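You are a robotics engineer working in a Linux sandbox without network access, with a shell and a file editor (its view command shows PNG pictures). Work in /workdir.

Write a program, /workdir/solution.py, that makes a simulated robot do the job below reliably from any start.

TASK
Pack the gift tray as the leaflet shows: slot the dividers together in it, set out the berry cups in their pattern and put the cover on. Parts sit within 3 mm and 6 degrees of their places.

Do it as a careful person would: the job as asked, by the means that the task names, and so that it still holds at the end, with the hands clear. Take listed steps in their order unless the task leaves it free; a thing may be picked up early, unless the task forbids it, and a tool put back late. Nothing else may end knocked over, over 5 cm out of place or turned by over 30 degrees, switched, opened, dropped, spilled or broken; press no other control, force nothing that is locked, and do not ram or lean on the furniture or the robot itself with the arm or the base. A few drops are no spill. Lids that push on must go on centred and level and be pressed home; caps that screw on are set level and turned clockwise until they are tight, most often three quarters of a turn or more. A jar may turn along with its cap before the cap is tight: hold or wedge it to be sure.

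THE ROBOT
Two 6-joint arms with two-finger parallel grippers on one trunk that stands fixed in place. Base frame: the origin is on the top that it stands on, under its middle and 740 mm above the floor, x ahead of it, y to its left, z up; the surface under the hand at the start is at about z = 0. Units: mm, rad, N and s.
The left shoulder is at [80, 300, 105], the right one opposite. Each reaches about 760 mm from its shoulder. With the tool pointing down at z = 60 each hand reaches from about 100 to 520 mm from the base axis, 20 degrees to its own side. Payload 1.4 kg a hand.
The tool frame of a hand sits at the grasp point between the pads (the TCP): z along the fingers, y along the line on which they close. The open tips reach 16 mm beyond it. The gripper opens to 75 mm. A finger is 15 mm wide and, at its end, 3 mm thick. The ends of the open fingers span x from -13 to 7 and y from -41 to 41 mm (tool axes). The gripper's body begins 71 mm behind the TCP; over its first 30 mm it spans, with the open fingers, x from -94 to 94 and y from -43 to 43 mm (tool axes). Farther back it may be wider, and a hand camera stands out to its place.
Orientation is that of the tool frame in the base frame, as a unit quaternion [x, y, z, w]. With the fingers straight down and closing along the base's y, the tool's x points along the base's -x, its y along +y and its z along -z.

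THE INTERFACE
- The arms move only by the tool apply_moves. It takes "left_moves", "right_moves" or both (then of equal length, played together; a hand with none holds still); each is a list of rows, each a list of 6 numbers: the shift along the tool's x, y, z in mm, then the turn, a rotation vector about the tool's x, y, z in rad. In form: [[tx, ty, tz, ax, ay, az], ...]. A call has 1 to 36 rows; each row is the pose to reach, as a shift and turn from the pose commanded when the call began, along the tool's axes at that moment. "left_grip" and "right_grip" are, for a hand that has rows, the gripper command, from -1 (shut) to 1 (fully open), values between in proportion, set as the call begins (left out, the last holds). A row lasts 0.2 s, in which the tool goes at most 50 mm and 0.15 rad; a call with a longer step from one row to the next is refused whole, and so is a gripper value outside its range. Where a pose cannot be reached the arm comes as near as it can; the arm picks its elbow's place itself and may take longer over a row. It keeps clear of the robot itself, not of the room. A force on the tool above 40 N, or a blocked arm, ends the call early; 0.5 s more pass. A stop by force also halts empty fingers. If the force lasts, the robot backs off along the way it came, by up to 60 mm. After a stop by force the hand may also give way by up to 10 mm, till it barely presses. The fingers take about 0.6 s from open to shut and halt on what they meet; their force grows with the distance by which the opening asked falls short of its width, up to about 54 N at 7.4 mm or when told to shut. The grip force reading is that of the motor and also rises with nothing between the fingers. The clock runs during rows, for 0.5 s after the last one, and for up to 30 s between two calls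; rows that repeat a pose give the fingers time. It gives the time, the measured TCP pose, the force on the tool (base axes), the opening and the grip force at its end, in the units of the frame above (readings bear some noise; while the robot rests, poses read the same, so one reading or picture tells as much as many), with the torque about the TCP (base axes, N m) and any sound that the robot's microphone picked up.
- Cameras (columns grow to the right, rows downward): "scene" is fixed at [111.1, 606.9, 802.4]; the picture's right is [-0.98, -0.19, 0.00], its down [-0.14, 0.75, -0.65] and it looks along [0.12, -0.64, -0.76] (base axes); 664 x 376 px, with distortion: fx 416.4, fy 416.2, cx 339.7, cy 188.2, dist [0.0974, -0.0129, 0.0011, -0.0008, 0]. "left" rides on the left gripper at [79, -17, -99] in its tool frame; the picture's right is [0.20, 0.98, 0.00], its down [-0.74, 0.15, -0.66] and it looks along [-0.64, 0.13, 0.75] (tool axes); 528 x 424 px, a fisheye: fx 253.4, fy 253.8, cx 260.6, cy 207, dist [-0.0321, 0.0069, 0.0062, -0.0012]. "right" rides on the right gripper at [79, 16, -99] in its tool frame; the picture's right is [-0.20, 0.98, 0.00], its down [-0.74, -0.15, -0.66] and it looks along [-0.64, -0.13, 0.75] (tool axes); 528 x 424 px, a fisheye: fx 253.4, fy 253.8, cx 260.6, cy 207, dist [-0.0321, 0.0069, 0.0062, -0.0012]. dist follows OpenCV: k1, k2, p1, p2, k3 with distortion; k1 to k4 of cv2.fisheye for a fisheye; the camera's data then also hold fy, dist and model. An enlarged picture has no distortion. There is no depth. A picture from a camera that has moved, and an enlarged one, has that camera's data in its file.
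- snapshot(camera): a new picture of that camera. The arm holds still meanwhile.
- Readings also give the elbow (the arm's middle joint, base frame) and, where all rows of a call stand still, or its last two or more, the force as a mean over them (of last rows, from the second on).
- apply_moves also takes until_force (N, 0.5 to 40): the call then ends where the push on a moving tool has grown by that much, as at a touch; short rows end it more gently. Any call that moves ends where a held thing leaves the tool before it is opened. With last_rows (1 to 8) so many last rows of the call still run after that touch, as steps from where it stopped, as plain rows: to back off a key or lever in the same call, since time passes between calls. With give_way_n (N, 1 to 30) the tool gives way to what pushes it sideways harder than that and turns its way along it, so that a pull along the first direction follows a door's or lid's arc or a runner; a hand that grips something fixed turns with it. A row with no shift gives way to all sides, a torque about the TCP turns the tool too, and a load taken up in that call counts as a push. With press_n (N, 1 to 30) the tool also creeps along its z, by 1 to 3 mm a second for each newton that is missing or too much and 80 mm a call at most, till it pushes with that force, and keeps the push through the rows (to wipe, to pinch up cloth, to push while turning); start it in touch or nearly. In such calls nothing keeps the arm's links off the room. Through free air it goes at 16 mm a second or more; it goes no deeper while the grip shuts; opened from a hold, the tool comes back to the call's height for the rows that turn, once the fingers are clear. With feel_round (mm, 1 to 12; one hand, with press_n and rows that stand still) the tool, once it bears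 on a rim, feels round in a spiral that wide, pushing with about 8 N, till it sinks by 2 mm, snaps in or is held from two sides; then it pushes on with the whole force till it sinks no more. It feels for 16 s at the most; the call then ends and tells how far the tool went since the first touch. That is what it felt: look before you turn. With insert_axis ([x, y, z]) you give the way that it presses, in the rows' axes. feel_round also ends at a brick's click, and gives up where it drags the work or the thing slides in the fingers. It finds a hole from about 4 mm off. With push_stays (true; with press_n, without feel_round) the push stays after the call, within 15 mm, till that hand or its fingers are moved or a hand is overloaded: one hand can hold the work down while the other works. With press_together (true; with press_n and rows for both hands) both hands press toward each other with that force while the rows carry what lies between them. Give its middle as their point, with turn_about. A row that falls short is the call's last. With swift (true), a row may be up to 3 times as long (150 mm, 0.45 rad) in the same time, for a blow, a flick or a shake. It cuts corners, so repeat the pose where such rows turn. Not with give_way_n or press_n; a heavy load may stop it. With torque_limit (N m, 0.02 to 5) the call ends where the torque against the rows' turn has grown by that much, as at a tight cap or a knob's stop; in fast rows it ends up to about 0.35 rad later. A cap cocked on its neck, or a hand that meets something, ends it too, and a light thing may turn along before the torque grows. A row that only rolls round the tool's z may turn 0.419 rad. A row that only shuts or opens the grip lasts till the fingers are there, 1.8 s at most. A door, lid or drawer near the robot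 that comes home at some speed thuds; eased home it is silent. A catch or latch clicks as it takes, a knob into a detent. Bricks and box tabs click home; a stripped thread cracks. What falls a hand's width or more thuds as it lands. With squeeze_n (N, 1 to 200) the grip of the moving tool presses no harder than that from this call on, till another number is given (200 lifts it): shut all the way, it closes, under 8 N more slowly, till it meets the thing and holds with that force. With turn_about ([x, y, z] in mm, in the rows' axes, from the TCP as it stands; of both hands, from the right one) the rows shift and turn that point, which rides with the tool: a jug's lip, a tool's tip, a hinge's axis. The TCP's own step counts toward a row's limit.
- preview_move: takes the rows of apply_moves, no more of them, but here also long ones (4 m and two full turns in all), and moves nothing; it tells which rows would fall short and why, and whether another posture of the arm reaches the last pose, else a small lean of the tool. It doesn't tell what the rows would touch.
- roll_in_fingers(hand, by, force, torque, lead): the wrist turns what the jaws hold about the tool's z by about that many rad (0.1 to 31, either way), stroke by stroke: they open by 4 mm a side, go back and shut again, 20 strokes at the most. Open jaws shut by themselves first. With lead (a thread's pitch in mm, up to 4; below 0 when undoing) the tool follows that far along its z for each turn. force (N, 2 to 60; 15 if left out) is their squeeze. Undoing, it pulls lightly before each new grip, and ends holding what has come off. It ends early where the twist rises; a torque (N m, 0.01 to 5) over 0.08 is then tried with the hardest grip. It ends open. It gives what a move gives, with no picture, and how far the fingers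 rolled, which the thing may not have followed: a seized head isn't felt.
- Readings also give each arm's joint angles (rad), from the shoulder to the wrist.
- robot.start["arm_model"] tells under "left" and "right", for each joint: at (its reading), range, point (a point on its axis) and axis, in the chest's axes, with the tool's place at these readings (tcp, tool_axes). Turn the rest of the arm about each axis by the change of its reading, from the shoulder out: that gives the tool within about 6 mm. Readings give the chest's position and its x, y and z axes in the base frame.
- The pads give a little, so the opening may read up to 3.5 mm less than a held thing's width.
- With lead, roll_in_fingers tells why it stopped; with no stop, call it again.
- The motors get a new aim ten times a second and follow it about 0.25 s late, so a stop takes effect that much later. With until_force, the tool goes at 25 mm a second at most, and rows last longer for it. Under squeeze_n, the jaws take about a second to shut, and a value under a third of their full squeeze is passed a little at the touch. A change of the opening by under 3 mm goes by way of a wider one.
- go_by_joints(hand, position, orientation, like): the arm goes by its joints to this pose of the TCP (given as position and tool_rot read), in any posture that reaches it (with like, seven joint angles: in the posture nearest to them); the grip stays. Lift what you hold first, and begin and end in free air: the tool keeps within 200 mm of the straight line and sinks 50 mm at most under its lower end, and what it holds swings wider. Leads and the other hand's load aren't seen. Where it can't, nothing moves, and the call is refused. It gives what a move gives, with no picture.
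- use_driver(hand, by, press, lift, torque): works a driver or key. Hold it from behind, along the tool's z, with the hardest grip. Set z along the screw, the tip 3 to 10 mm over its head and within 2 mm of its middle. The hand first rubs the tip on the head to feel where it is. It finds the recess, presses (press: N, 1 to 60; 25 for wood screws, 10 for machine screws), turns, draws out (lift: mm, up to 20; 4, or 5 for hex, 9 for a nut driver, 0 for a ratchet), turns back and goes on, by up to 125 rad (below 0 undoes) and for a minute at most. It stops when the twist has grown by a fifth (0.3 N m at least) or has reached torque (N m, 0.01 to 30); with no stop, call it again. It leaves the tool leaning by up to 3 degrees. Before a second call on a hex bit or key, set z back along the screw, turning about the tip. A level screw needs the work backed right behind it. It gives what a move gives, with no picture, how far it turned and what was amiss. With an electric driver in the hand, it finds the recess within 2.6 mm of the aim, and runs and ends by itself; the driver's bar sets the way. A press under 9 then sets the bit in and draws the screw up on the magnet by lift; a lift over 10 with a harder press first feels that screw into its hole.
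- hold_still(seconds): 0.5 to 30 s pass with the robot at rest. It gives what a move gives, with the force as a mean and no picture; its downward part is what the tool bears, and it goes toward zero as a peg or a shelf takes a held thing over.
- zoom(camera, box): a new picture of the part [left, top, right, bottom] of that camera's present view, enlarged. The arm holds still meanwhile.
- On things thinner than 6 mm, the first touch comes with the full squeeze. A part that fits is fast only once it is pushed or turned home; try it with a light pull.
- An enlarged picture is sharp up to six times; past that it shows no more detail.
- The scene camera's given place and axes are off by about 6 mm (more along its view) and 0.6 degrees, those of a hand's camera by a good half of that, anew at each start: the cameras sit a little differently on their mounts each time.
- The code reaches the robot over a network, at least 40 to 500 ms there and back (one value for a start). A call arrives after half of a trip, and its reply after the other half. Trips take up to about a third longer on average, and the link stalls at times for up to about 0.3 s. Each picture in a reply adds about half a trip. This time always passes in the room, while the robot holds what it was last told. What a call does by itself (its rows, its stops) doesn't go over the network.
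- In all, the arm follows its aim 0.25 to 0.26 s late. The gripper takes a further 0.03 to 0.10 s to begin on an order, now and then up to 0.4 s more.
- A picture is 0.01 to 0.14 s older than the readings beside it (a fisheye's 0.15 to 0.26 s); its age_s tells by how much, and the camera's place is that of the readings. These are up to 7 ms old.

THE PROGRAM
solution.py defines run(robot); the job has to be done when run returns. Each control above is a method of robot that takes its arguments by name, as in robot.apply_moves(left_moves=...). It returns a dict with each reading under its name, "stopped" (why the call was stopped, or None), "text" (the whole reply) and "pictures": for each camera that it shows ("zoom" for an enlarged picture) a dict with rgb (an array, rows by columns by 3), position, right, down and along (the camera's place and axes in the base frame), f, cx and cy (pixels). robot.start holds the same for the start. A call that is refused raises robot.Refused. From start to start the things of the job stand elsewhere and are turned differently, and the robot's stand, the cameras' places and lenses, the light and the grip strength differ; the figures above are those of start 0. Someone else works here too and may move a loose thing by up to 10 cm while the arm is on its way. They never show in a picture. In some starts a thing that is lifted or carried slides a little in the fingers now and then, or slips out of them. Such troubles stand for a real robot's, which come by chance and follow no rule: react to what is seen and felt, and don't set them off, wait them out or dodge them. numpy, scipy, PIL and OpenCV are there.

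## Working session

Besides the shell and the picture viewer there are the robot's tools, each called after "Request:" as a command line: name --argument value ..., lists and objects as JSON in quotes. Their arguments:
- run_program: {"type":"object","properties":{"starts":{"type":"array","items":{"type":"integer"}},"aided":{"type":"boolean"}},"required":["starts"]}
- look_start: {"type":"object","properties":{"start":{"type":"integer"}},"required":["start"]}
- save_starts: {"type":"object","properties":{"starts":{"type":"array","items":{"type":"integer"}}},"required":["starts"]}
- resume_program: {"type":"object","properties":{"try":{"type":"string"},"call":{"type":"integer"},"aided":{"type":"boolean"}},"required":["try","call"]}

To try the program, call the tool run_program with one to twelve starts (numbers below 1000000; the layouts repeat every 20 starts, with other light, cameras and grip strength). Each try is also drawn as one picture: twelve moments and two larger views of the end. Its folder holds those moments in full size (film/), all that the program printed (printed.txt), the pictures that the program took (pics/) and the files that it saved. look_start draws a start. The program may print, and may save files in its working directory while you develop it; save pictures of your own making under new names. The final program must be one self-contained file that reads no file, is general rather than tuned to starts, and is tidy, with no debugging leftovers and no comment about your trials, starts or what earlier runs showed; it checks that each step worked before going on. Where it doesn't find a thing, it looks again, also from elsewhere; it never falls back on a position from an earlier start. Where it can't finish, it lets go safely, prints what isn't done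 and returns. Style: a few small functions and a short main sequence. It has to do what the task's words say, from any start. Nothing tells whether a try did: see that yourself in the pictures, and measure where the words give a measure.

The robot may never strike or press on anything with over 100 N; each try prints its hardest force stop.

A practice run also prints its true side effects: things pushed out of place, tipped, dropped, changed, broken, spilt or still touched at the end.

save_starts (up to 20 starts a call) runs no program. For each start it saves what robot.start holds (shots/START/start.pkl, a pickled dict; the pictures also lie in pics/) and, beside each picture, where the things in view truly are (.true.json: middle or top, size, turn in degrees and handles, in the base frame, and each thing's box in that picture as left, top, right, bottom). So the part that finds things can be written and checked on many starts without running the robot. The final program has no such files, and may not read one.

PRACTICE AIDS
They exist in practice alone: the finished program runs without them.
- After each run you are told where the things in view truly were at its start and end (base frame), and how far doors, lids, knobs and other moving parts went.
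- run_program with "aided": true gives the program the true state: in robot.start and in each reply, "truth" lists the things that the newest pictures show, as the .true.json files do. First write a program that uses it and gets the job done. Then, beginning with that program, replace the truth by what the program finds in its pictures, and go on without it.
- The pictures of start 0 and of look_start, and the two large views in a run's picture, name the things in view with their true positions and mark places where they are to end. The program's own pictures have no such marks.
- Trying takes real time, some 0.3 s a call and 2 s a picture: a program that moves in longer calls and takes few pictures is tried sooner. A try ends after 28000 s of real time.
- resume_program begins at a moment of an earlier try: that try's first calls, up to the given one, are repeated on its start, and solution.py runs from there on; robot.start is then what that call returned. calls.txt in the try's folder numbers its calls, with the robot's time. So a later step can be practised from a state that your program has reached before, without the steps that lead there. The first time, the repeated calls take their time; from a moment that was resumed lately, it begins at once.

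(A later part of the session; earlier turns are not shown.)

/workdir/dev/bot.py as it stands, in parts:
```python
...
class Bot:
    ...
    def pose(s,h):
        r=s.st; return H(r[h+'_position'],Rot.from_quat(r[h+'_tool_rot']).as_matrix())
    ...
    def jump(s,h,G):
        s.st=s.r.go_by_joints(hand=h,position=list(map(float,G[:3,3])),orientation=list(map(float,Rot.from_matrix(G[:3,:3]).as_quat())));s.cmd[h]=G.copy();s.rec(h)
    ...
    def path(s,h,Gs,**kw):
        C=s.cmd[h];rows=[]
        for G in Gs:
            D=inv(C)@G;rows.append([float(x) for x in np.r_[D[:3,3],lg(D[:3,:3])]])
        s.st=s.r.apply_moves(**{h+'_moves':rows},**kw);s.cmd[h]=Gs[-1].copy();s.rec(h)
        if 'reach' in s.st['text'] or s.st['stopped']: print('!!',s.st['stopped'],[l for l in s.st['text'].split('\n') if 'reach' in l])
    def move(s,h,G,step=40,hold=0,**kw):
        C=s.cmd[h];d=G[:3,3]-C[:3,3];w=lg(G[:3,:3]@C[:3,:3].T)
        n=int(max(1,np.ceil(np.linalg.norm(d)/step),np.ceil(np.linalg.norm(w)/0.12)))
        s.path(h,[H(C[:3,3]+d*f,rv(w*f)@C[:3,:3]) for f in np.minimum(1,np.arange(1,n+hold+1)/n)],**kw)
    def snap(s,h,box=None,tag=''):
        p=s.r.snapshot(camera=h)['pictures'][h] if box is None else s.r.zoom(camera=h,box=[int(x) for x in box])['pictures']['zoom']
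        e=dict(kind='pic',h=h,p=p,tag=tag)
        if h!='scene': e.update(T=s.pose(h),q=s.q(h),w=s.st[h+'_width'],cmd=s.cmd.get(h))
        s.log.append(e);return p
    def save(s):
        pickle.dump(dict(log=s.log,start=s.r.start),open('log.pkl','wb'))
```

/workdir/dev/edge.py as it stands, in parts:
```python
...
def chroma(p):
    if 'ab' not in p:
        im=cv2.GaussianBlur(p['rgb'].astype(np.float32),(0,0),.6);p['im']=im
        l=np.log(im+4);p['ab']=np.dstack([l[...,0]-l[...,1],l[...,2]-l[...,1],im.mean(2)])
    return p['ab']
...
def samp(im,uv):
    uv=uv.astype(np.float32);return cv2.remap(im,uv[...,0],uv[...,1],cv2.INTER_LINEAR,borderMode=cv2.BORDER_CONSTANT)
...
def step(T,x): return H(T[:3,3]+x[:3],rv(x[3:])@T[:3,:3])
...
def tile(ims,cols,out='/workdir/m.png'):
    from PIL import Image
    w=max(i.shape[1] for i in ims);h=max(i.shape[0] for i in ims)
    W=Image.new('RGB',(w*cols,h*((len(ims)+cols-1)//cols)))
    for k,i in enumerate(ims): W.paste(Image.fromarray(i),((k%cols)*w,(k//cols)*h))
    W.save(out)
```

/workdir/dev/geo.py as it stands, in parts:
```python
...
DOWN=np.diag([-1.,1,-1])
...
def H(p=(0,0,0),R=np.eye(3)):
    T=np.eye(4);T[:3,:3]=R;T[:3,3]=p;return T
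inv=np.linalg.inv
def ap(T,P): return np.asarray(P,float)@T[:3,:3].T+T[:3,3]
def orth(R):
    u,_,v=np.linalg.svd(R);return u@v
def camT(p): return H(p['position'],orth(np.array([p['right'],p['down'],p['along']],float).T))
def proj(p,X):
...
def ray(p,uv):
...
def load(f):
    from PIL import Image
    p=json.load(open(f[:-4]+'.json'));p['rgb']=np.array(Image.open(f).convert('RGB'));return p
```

View /workdir/m.png

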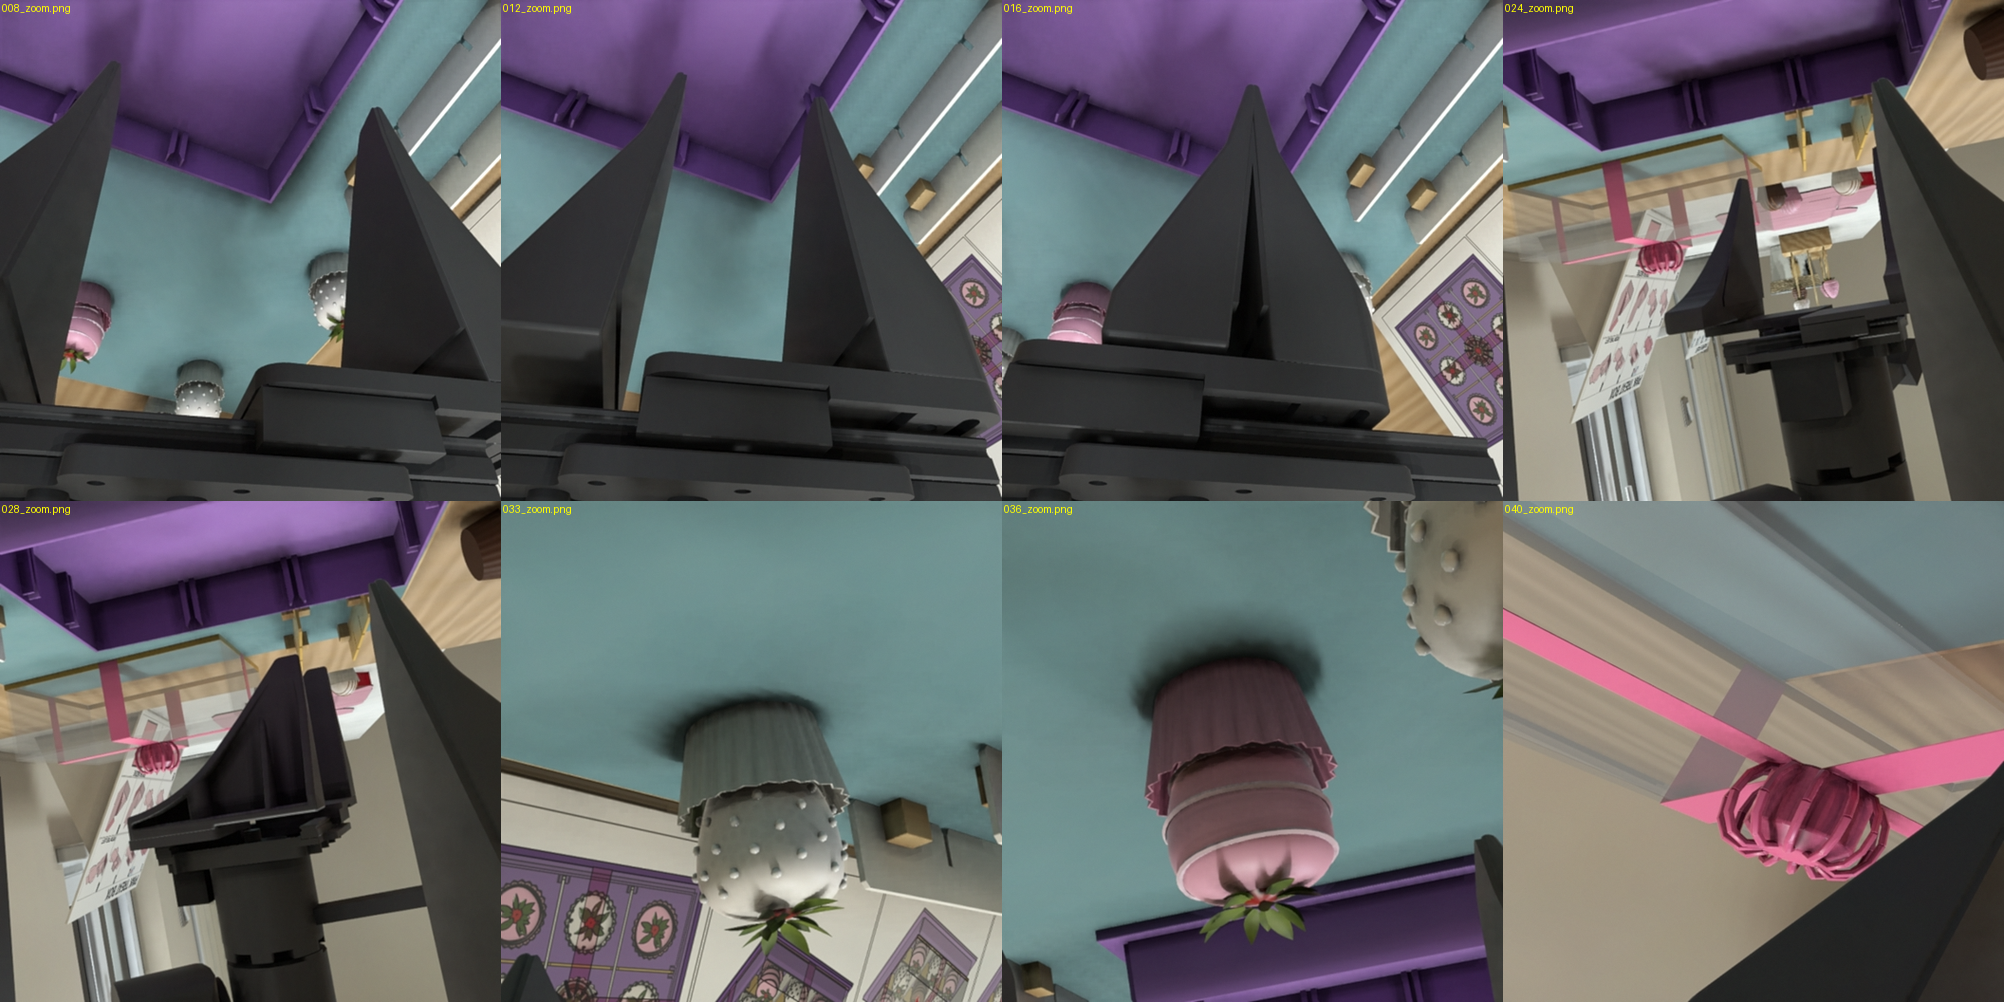

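```bash
cd /workdir; cat > solution.py <<'E'
import sys; sys.path.insert(0,'/workdir/dev')
from bot import *
def run(robot):
    b=Bot(robot);h='left';p=robot.start['pictures']['scene'];C=camT(p)
    b.jump('left',H([330,300,150],DOWN))
    P=np.array([250,330,170.]);v=P-C[:3,3];v/=np.linalg.norm(v);z=np.array([0,0,-1.]);z-=v*(z@v);z/=np.linalg.norm(z)
    def zoomat(P,half,tag):
        uv=proj(p,ap(inv(C),P));b.snap('scene',[uv[0]-half*1.76,uv[1]-half,uv[0]+half*1.76,uv[1]+half],tag);b.log[-1]['tool']=b.pose(h)
    R=np.c_[np.cross(-v,z),-v,z]
    b.move(h,H(P,R),hold=2,step=30);zoomat(P-z*70,75,'xz')
    R=np.c_[v,np.cross(z,v),z]
    b.move(h,H(P,R),hold=2,step=30);zoomat(P-z*70,75,'yz')
    zoomat([327,477,56],45,'cover');zoomat([88,68,25],20,'cup')
    b.save()
E
cat > dev/t6.py <<'E'
from edge import *
import sys,glob
L=pickle.load(open(sorted(glob.glob('/workdir/runs/*/log.pkl'))[-1],'rb'))['log'];ims=[]
for e in L:
    if e['kind']!='pic': continue
    p=e['p'];z=1.5;im=cv2.resize(((p['rgb']/255.)**.6*255).astype(np.uint8),None,fx=z,fy=z,interpolation=cv2.INTER_CUBIC);Ci=inv(camT(p))
    if e['tag'] in('xz','yz'):
        for u in range(-100,101,20):
            for w in range(-160,21,20):
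                uv=proj(p,ap(Ci@e['tool'],[u,0,w] if e['tag']=='xz' else [0,u,w]))*z
                cv2.circle(im,tuple(uv.astype(int)),3 if u==0 and w==0 else 1,(255,0,0) if u<=0 else (255,255,0),-1)
    ims.append(im)
tile(ims,2)
E
```

```text
(no output)
```

Request:
run_program --starts '[8]'

```text
start 8: the program ran to its end; ended at 7 s after 7 calls; force stops 0; side effects: none; picture: runs/010_start8/film.png
truly, at the start (base frame, mm): divider strip middle [165.0, 385.0, 26.0], turned -90.0 degrees; divider strip middle [210.0, 385.0, 26.0], turned -90.0 degrees; divider strip middle [380.0, 130.0, 26.0], turned -90.0 degrees; divider strip middle [425.0, 130.0, 26.0], turned -90.0 degrees; berry cup middle [344.0, -303.0, 19.0], turned -144.0 degrees; berry cup middle [74.0, -142.0, 25.0], turned -16.0 degrees; berry cup middle [513.0, -131.0, 19.0], turned -91.0 degrees; berry cup middle [347.0, -153.0, 37.0], turned 18.0 degrees; berry cup middle [88.0, 68.0, 25.0], turned 35.0 degrees; berry cup middle [136.0, -288.0, 19.0], turned 6.0 degrees; berry cup middle [210.0, -287.0, 25.0], turned -160.0 degrees; berry cup middle [369.0, -8.0, 37.0], turned 140.0 degrees; berry cup middle [419.0, -214.0, 37.0], turned 20.0 degrees; gift cover middle [327.0, 477.0, 56.0], turned -179.0 degrees; gift tray leaflet middle [573.0, 160.0, 133.0], turned -91.0 degrees; gift tray parts board middle [290.0, 130.0, 12.0], turned -90.0 degrees
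truly, at the end (base frame, mm): divider strip middle [165.0, 385.0, 26.0], turned -90.0 degrees; divider strip middle [210.0, 385.0, 26.0], turned -90.0 degrees; divider strip middle [380.0, 130.0, 26.0], turned -90.0 degrees; divider strip middle [425.0, 130.0, 26.0], turned -90.0 degrees; berry cup middle [344.0, -303.0, 19.0], turned -144.0 degrees; berry cup middle [74.0, -142.0, 25.0], turned -16.0 degrees; berry cup middle [513.0, -131.0, 19.0], turned -91.0 degrees; berry cup middle [347.0, -153.0, 37.0], turned 18.0 degrees; berry cup middle [88.0, 68.0, 25.0], turned 35.0 degrees; berry cup middle [136.0, -288.0, 19.0], turned 6.0 degrees; berry cup middle [369.0, -8.0, 37.0], turned 140.0 degrees; berry cup middle [419.0, -214.0, 37.0], turned 20.0 degrees; gift cover middle [327.0, 477.0, 56.0], turned -179.0 degrees; gift tray middle [240.0, 130.0, 29.0], turned -90.0 degrees; gift tray parts board middle [290.0, 130.0, 12.0], turned -90.0 degrees; gift tray leaflet middle [573.0, 160.0, 133.0], turned -91.0 degrees
!! None ['left hand out of reach, approached as far as the arm can: row 5 (row 5: joint 4 at its end (1 is at the shoulder); short by 16.0 mm and 0.105 rad)']
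!! None ['left hand out of reach, approached as far as the arm can: row 12 (row 12: joint 4 at its end (1 is at the shoulder); short by 3.0 mm and 0.105 rad)']
```

```bash
cd /workdir/dev; python t6.py
```

```text
(no output)
```

View /workdir/m.png

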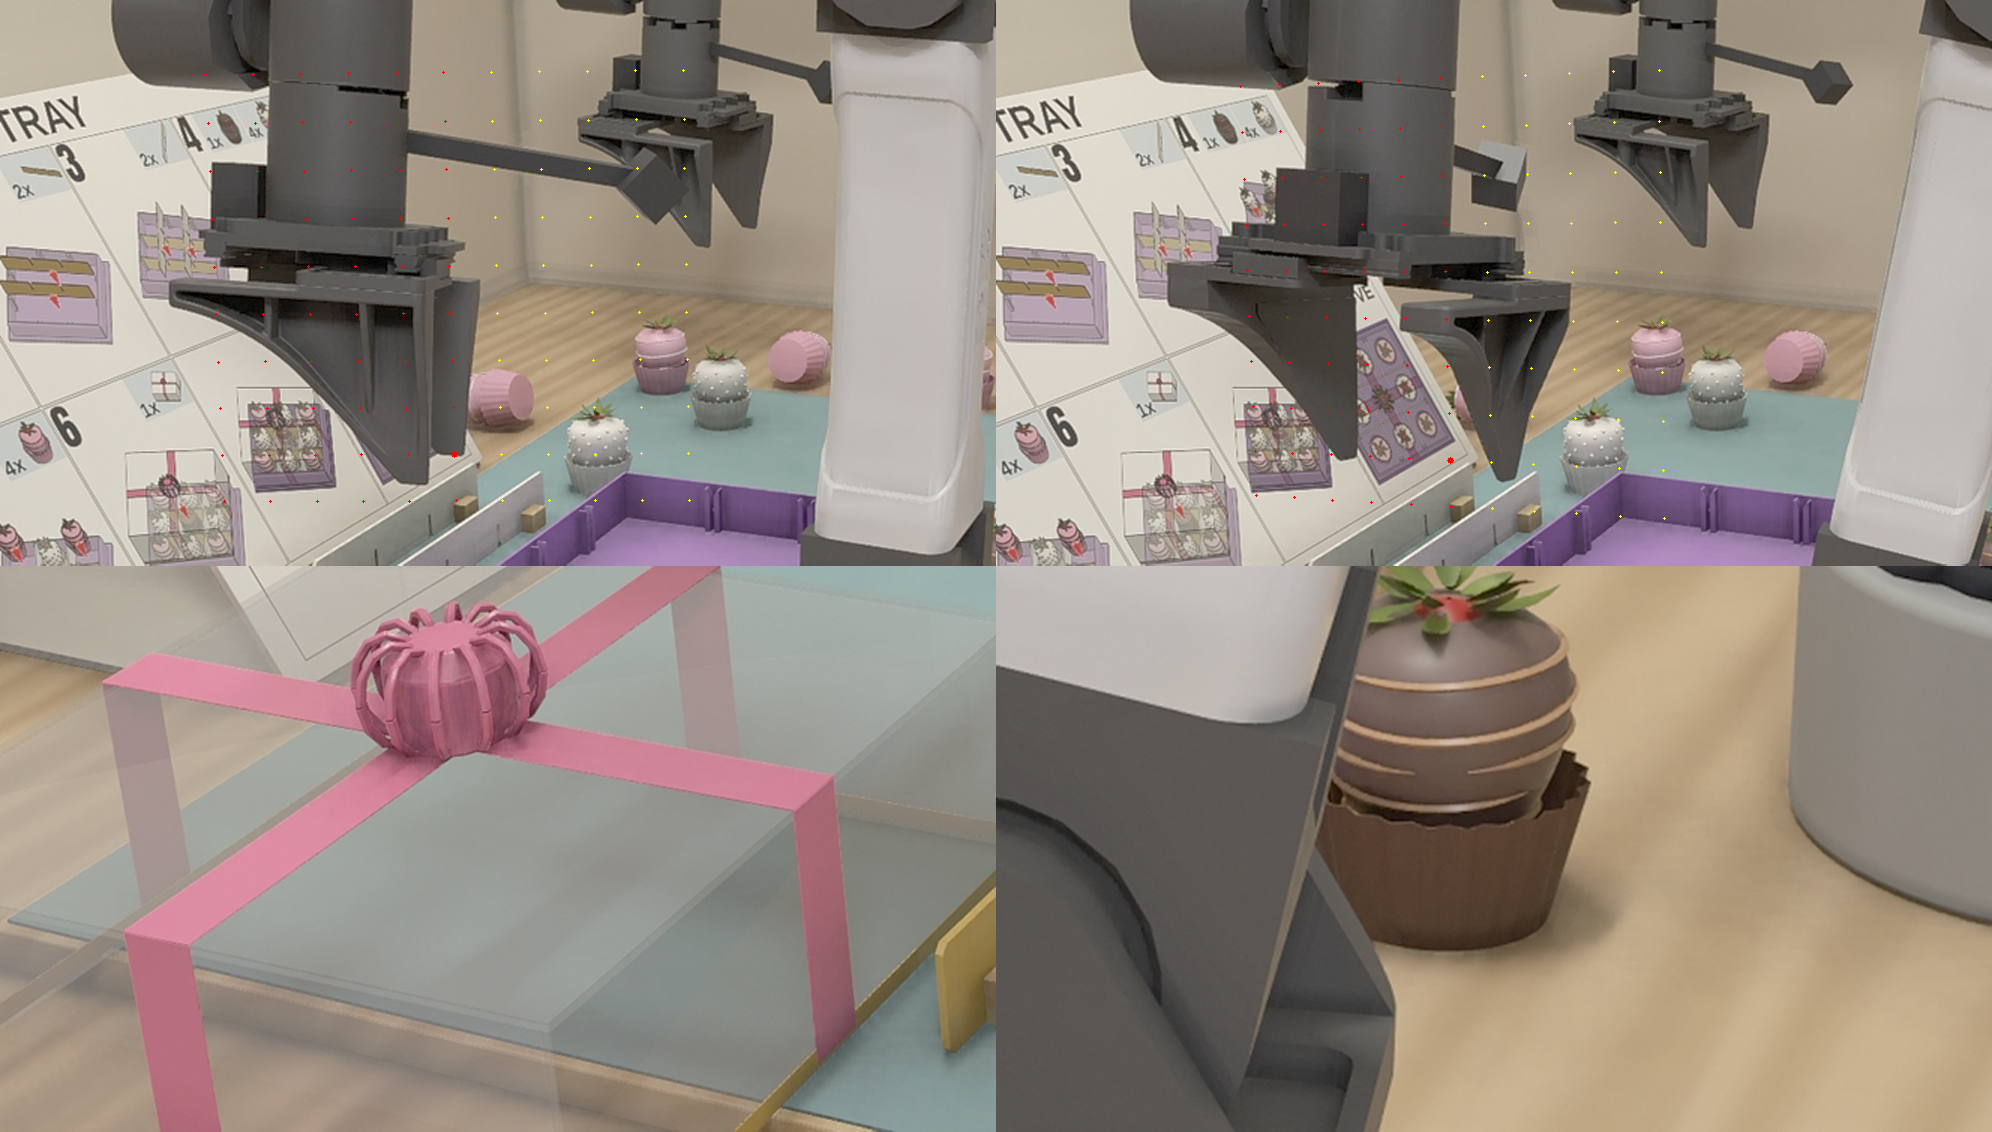

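```bash
cd /workdir
cd dev; cat > t7.py <<'E'
from edge import *
L=pickle.load(open('/workdir/runs/009_start2/log.pkl','rb'))['log']
E=[e for e in L if e['kind']=='pic' and e['tag']=='finger' and 'model' not in e['p']]
ims=[]
for e,cs in zip(E,[[(120,64),(396,113)],[(190,77),(338,103)],[(263,90)]]):
    print(e['w'],inv(e['T'])@camT(e['p']))
    for cx,cy in cs:
        x0,y0=cx-40,cy-15;im=e['p']['rgb'][y0:y0+110,x0:x0+80];z=5
        im=cv2.resize(np.clip((im/255.)**.7*400,0,255).astype(np.uint8),None,fx=z,fy=z,interpolation=cv2.INTER_CUBIC)
        for x in range((x0//10+1)*10,x0+80,10):
            cv2.putText(im,str(x),(int((x-x0+.5)*z)-10,10),0,.33,(255,255,0))
            for y in range((y0//10+1)*10,y0+110,10):
                cv2.circle(im,(int((x-x0+.5)*z),int((y-y0+.5)*z)),1,(255,255,0));cv2.putText(im,str(y),(0,int((y-y0+.5)*z)),0,.33,(255,255,0))
        ims.append(im)
tile(ims,5)
E
python t7.py | head -8
```

```text
75.2 [[ 2.05100900e-01 -7.38839746e-01 -6.41910781e-01  7.88181442e+01]
 [ 9.78740832e-01  1.54780057e-01  1.34571611e-01 -1.60927418e+01]
 [-7.18677515e-05 -6.55865050e-01  7.54878156e-01 -9.89859778e+01]
 [ 0.00000000e+00  0.00000000e+00  0.00000000e+00  1.00000000e+00]]
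38.1 [[ 2.04484662e-01 -7.39238489e-01 -6.41648252e-01  7.88181442e+01]
 [ 9.78868889e-01  1.53547451e-01  1.35051390e-01 -1.60927418e+01]
 [-1.31173192e-03 -6.55705449e-01  7.55015658e-01 -9.89859778e+01]
 [ 0.00000000e+00  0.00000000e+00  0.00000000e+00  1.00000000e+00]]
```

View /workdir/m.png

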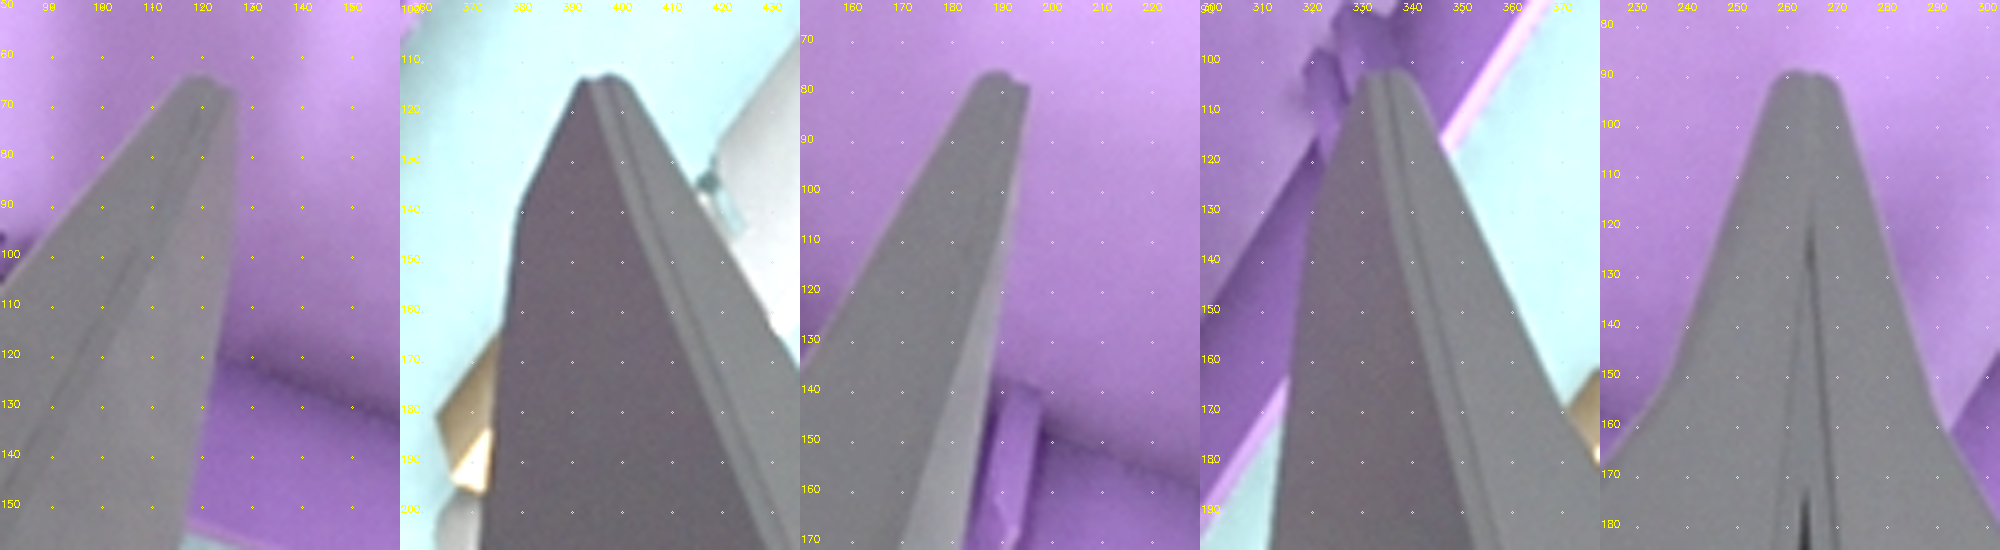

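```bash
cd /workdir/dev; cat > t8.py <<'E'
from edge import *
from scipy.optimize import least_squares
np.set_printoptions(linewidth=200,precision=2,suppress=True)
L=pickle.load(open('/workdir/runs/009_start2/log.pkl','rb'))['log']
E=[e for e in L if e['kind']=='pic' and e['tag']=='finger' and 'model' not in e['p']]
X=[inv(e['T'])@camT(e['p']) for e in E];R=orth(sum(x[:3,:3] for x in X));C=H(X[0][:3,3],R);print([e['w'] for e in E])
obs=[(0,-1,(126.3,66.5)),(1,-1,(195.5,78.5)),(0,1,(392,113.3)),(1,1,(330.5,103.5)),(2,1,(264.5,90.5))]
def tri(obs):
    f=lambda x:np.concatenate([proj(E[i]['p'],ap(inv(C),x+[0,s*E[i]['w']/2,0]))-uv for i,s,uv in obs])
    r=least_squares(f,[0,0,16.]);return r.x,r.fun
F,r=tri(obs);print(F,r)
def plane(i,s,uv,axis,val):
    d=R@ray(E[i]['p'],uv);return C[:3,3]+d*(val-C[axis,3])/d[axis]
for uv in [(379,138),(375,170),(372,205)]: print('back',plane(0,1,uv,1,F[1]+E[0]['w']/2))
for uv in [(319.5,128),(312,190)]: print('back',plane(1,1,uv,1,F[1]+E[1]['w']/2))
for i,s,uv in [(2,-1,(257,91)),(2,-1,(235,153)),(2,1,(270.5,93)),(2,1,(291,158)),(0,-1,(114.5,66)),(0,-1,(80,105)),(0,1,(402,115)),(0,1,(435,171))]: print('outer',plane(i,s,uv,0,F[0])-[0,F[1]+s*E[i]['w']/2,0])
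E
python t8.py
```

```text
[75.2, 38.1, 0.0]
[ 5.47 -0.96 12.48] [-0.11  0.34  0.17  0.44  0.29 -0.12 -0.16 -1.11 -0.19  0.39]
back [-4.78 36.64 13.44]
back [-11.67  36.64   6.48]
back [-18.29  36.64  -1.79]
back [-5.13 18.09 13.97]
back [-17.45  18.09  -0.08]
outer [ 5.47 -2.06 11.8 ]
outer [  5.47  -6.92 -15.22]
outer [ 5.47  1.75 11.97]
outer [  5.47   6.49 -13.91]
outer [ 5.47 -2.92 11.92]
outer [ 5.47 -6.52 -6.79]
outer [ 5.47  2.95 12.41]
outer [  5.47   6.66 -10.27]
```

```bash
cd /workdir/dev; cat > t9.py <<'E'
from edge import *
from scipy.optimize import least_squares
np.set_printoptions(linewidth=200,precision=2,suppress=True)
L=pickle.load(open('/workdir/runs/009_start2/log.pkl','rb'))['log']
E=[e for e in L if e['kind']=='pic' and e['tag']=='finger' and 'model' not in e['p']]
X=[inv(e['T'])@camT(e['p']) for e in E];R=orth(sum(x[:3,:3] for x in X));C=H(X[0][:3,3]+[-.27,.96,3.52],R)
def model(m,w):
    seg=[((m[0],m[1],14),(m[2],m[3],-6),14),((4,0,m[4]),(-4,0,m[5]),5),((m[6],0,14),(m[7],0,0),8),((5.2,1,m[8]),(5.2,2,m[8]),3)]
    P=[];D=[];I=[]
    for s in (-1,1):
        for k,(a,b,n) in enumerate(seg):
            if w<20 and k in(1,2): continue
            a,b=[np.array([v[0],s*(v[1]+w/2),v[2]]) for v in (a,b)]
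            P.append(np.linspace(a,b,n));D.append(np.tile((b-a)/np.linalg.norm(b-a),(n,1)));I.append(np.tile([2,s*(w/2+1),2],(n,1)))
    return np.vstack(P),np.vstack(D),np.vstack(I)
def look(p,C,m,w,reach):
    P,D,I=model(m,w);f=lambda P:proj(p,ap(inv(C),P));uv=f(P);t=f(P+D*.1)-uv;t/=np.linalg.norm(t,axis=1)[:,None];n=t[:,::-1]*(1,-1)
    n*=np.sign(((uv-f(I))*n).sum(1))[:,None];chroma(p)
    s=np.arange(-reach,reach+.1,.25);im=samp(p['im'],uv[:,None]+s[None,:,None]*n[:,None]).max(2)
    g=im[:,4:]-im[:,:-4];j=g.argmax(1);return uv+s[j+2][:,None]*n,n,(g.max(1)>8)
m=np.array([5.2,2.5,5.2,5.5,16,16,-7,-16,16.])
for reach in (6,4,3,3):
    O=[look(e['p'],C,m,e['w'],reach) for e in E]
    def f(x): return np.concatenate([(((proj(e['p'],ap(inv(step(C,np.r_[0,x[9],0,0,0,0])),model(x,e['w'])[0]))-o[0])*o[1]).sum(1))[o[2]] for e,o in zip(E,O)]+[.05*(x[:9]-m)])
    r=least_squares(f,np.r_[m,0],loss='cauchy',f_scale=.4);m=r.x[:9];C=step(C,np.r_[0,r.x[9],0,0,0,0]);print(r.x,np.median(abs(r.fun)))
out={'left':[],'right':[]}
for s in range(20):
    d=pickle.load(open(f'/workdir/shots/{s}/start.pkl','rb'))
    for h in out:
        p=d['pictures'][h];C0=inv(H(d[h+'_position'],Rot.from_quat(d[h+'_tool_rot']).as_matrix()))@camT(p);w=d[h+'_width'];C=C0
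        for reach in (18,10,6,3,2):
            o=look(p,C,m,w,reach);P=model(m,w)[0]
            r=least_squares(lambda x:((proj(p,ap(inv(step(C,np.r_[x,0,0,0])),P))-o[0])*o[1]).sum(1)[o[2]],np.zeros(3),loss='cauchy',f_scale=reach/5);C=step(C,np.r_[r.x,0,0,0])
        out[h].append(np.r_[C[:3,3]-C0[:3,3],np.median(abs(r.fun)),C0[:3,3]])
for h in out:
    a=np.array(out[h]);print(h,a.mean(0),a.std(0));print(a[:,:4].T)
E
python t9.py
```

```text
[  6.67   2.09   6.63   5.57  16.14  16.25  -7.12 -19.33  16.86   0.23] 0.334220951194521
[  6.89   1.85   6.59   5.65  16.15  16.16  -7.17 -20.16  16.84  -0.  ] 0.34202848381480977
[  6.8    1.9    6.71   5.57  16.07  16.36  -7.27 -20.01  16.83  -0.  ] 0.30983070346868774
[  6.86   1.82   6.64   5.63  16.25  16.    -7.27 -19.93  16.87   0.01] 0.31942660877730905
left [ -2.12   0.5    2.01   0.23  79.02 -16.61 -99.13] [2.39 1.97 3.76 0.02 0.32 0.17 0.22]
[[-0.61 -6.82 -0.07 -3.63  0.97  0.16 -4.03 -3.68 -2.25 -0.75 -6.51 -4.68  2.17 -0.1  -0.44 -4.87 -1.71 -1.29 -3.01 -1.33]
 [ 0.65 -0.83  1.73  4.94  0.49  2.98  0.42 -0.07  1.05 -1.85  4.12  2.99 -1.41 -0.91 -1.75 -0.03 -1.33  1.59 -0.98 -1.82]
 [-0.94  4.15  3.73  6.7  -2.42 -2.44  0.19  6.61 -0.3   1.33 10.35  7.12 -0.2  -1.4   1.13  3.   -5.3   1.14  3.79  3.89]
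 [ 0.21  0.23  0.23  0.23  0.23  0.22  0.25  0.21  0.19  0.24  0.25  0.24  0.27  0.23  0.24  0.19  0.22  0.23  0.26  0.21]]
right [  -1.04   -0.42    1.29    0.23   79.21   16.88 -100.29] [3.17 2.52 2.69 0.03 0.62 0.33 0.32]
[[-1.97 -5.29  2.08  4.14 -4.62  3.15  2.73 -0.5  -3.35  0.04 -6.5  -0.15 -0.56 -2.63  1.86  1.98 -7.11 -2.87 -1.72  0.48]
 [ 0.34 -3.65  1.75  0.07  4.93 -0.4   1.78 -3.35 -0.09  2.   -2.15 -1.01 -1.85 -1.87 -5.56  4.03 -0.42 -0.13 -3.29  0.55]
 [-1.21  0.14 -3.55 -2.24  3.74 -1.39  3.62  2.84 -0.   -0.28  1.76 -1.11  0.33  5.71  3.43  0.23 -0.66  5.6   5.28  3.59]
 [ 0.24  0.22  0.23  0.21  0.25  0.22  0.23  0.22  0.26  0.24  0.21  0.2   0.24  0.21  0.17  0.26  0.3   0.19  0.23  0.24]]
```

```bash
cd /workdir
cd dev; cat > t10.py <<'E'
from edge import *
np.set_printoptions(linewidth=200,precision=2,suppress=True)
for run in ('007_start20','007_start12'):
    L=pickle.load(open(f'/workdir/runs/{run}/log.pkl','rb'))['log']
    for h in ('left','right'):
        o=[]
        for e in L:
            if e['kind']=='pic' and e['h']==h:
                ab=chroma(e['p']);a,b,v=ab[...,0],ab[...,1],ab[...,2];m=(a<-.1)&(abs(b)<.2)&(v>45);w=(a>.1)&(b<-.22)&(v>60)
                f=ab[395:420,240:290].reshape(-1,3)
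                o.append(np.r_[np.median(ab[m],0),np.median(ab[w],0),np.median(f,0)])
        o=np.array(o);print(run,h,o.mean(0),o.std(0))
def show(f,pts):
    p=load(f);ab=chroma(p);m=(ab[...,0]<-.1)&(abs(ab[...,1])<.2)&(ab[...,2]>45);print(f[-28:],np.median(ab[m],0))
    for n,(x,y) in pts.items(): print('    ',n,np.median(ab[y-2:y+3,x-2:x+3].reshape(-1,3),0),end='')
    print()
r='/workdir/runs/'
show(r+'009_start2/pics/033_zoom.png',dict(wcup=(270,250),wberry=(280,340),wtop=(290,405),leaf=(305,455),leaflet=(450,460),wstrip=(420,390)))
show(r+'009_start2/pics/036_zoom.png',dict(pcup=(255,210),pberry=(255,320),ptop=(225,385),leaf=(235,440),shadow=(270,150)))
show(r+'009_start2/pics/040_zoom.png',dict(ribbon=(480,270),knob=(310,330),thru=(235,230),tealthru=(450,110),woodthru=(100,250),wall=(100,450),finger=(450,450)))
show(r+'004_start2/pics/011_zoom.png',dict(dcup=(380,140),dberry=(275,190),wood=(480,300),shadow=(330,280),plate=(120,310),leaf=(250,245)))
show(r+'004_start2/pics/009_zoom.png',dict(gold=(400,130),block=(470,215),arm=(120,150)))
show(r+'006_start2/pics/025_zoom.png',dict(gold=(250,335),goldtop=(200,80),block=(195,270)))
E
python t10.py
```

```text
007_start20 left [ -0.23   0.02 107.2    0.19  -0.3  111.57   0.05  -0.03  20.83] [ 0.01  0.   10.19  0.01  0.02  9.47  0.02  0.03  5.86]
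007_start20 right [ -0.24   0.    94.61   0.18  -0.31 104.4    0.06  -0.09  17.22] [0.   0.   8.65 0.01 0.02 7.6  0.03 0.08 5.42]
007_start12 left [ -0.27  -0.   102.72   0.16  -0.31 103.53   0.03  -0.08  21.22] [0.   0.   6.34 0.01 0.02 7.02 0.02 0.05 5.28]
007_start12 right [ -0.23  -0.    94.12   0.2   -0.31 100.46   0.11  -0.14  20.05] [0.   0.   9.28 0.01 0.02 7.03 0.02 0.05 2.9 ]
009_start2/pics/033_zoom.png [ -0.26  -0.01 129.14]
     wcup [-0.11 -0.08 71.5 ]     wberry [-0.06 -0.08 90.72]     wtop [  0.01  -0.06 215.57]     leaf [-0.14 -0.74 82.56]     leaflet [  0.12   0.11 128.98]     wstrip [  0.02  -0.12 117.27]
009_start2/pics/036_zoom.png [ -0.24  -0.01 120.93]
     pcup [ 0.27  0.07 57.04]     pberry [ 0.28  0.01 79.91]     ptop [  0.29   0.05 154.28]     leaf [-0.12 -0.54 93.38]     shadow [-0.2  -0.05 42.02]
009_start2/pics/040_zoom.png [ -0.14   0.01 126.14]
     ribbon [  0.67   0.28 165.38]     knob [  0.75   0.27 115.9 ]     thru [  0.16   0.02 121.07]     tealthru [ -0.15   0.01 123.98]     woodthru [  0.08  -0.11 139.71]     wall [  0.07  -0.13 147.59]     finger [-0.01 -0.   35.  ]
004_start2/pics/011_zoom.png [-0.24  0.02 98.34]
     dcup [ 0.26 -0.18 51.95]     dberry [ 0.31 -0.32 75.56]     wood [  0.18  -0.27 103.36]     shadow [ 0.33 -0.51 16.22]     plate [-0.   -0.   50.34]     leaf [ 0.14 -0.68 18.72]
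004_start2/pics/009_zoom.png [-0.24  0.01 87.56]
     gold [ 0.07 -0.46 53.74]     block [ 0.16 -0.31 97.17]     arm [  0.05  -0.02 122.44]
006_start2/pics/025_zoom.png [-0.25  0.01 95.56]
     gold [ 0.15 -0.63 72.69]     goldtop [  0.18  -0.28 114.9 ]     block [  0.16  -0.3  117.92]
```

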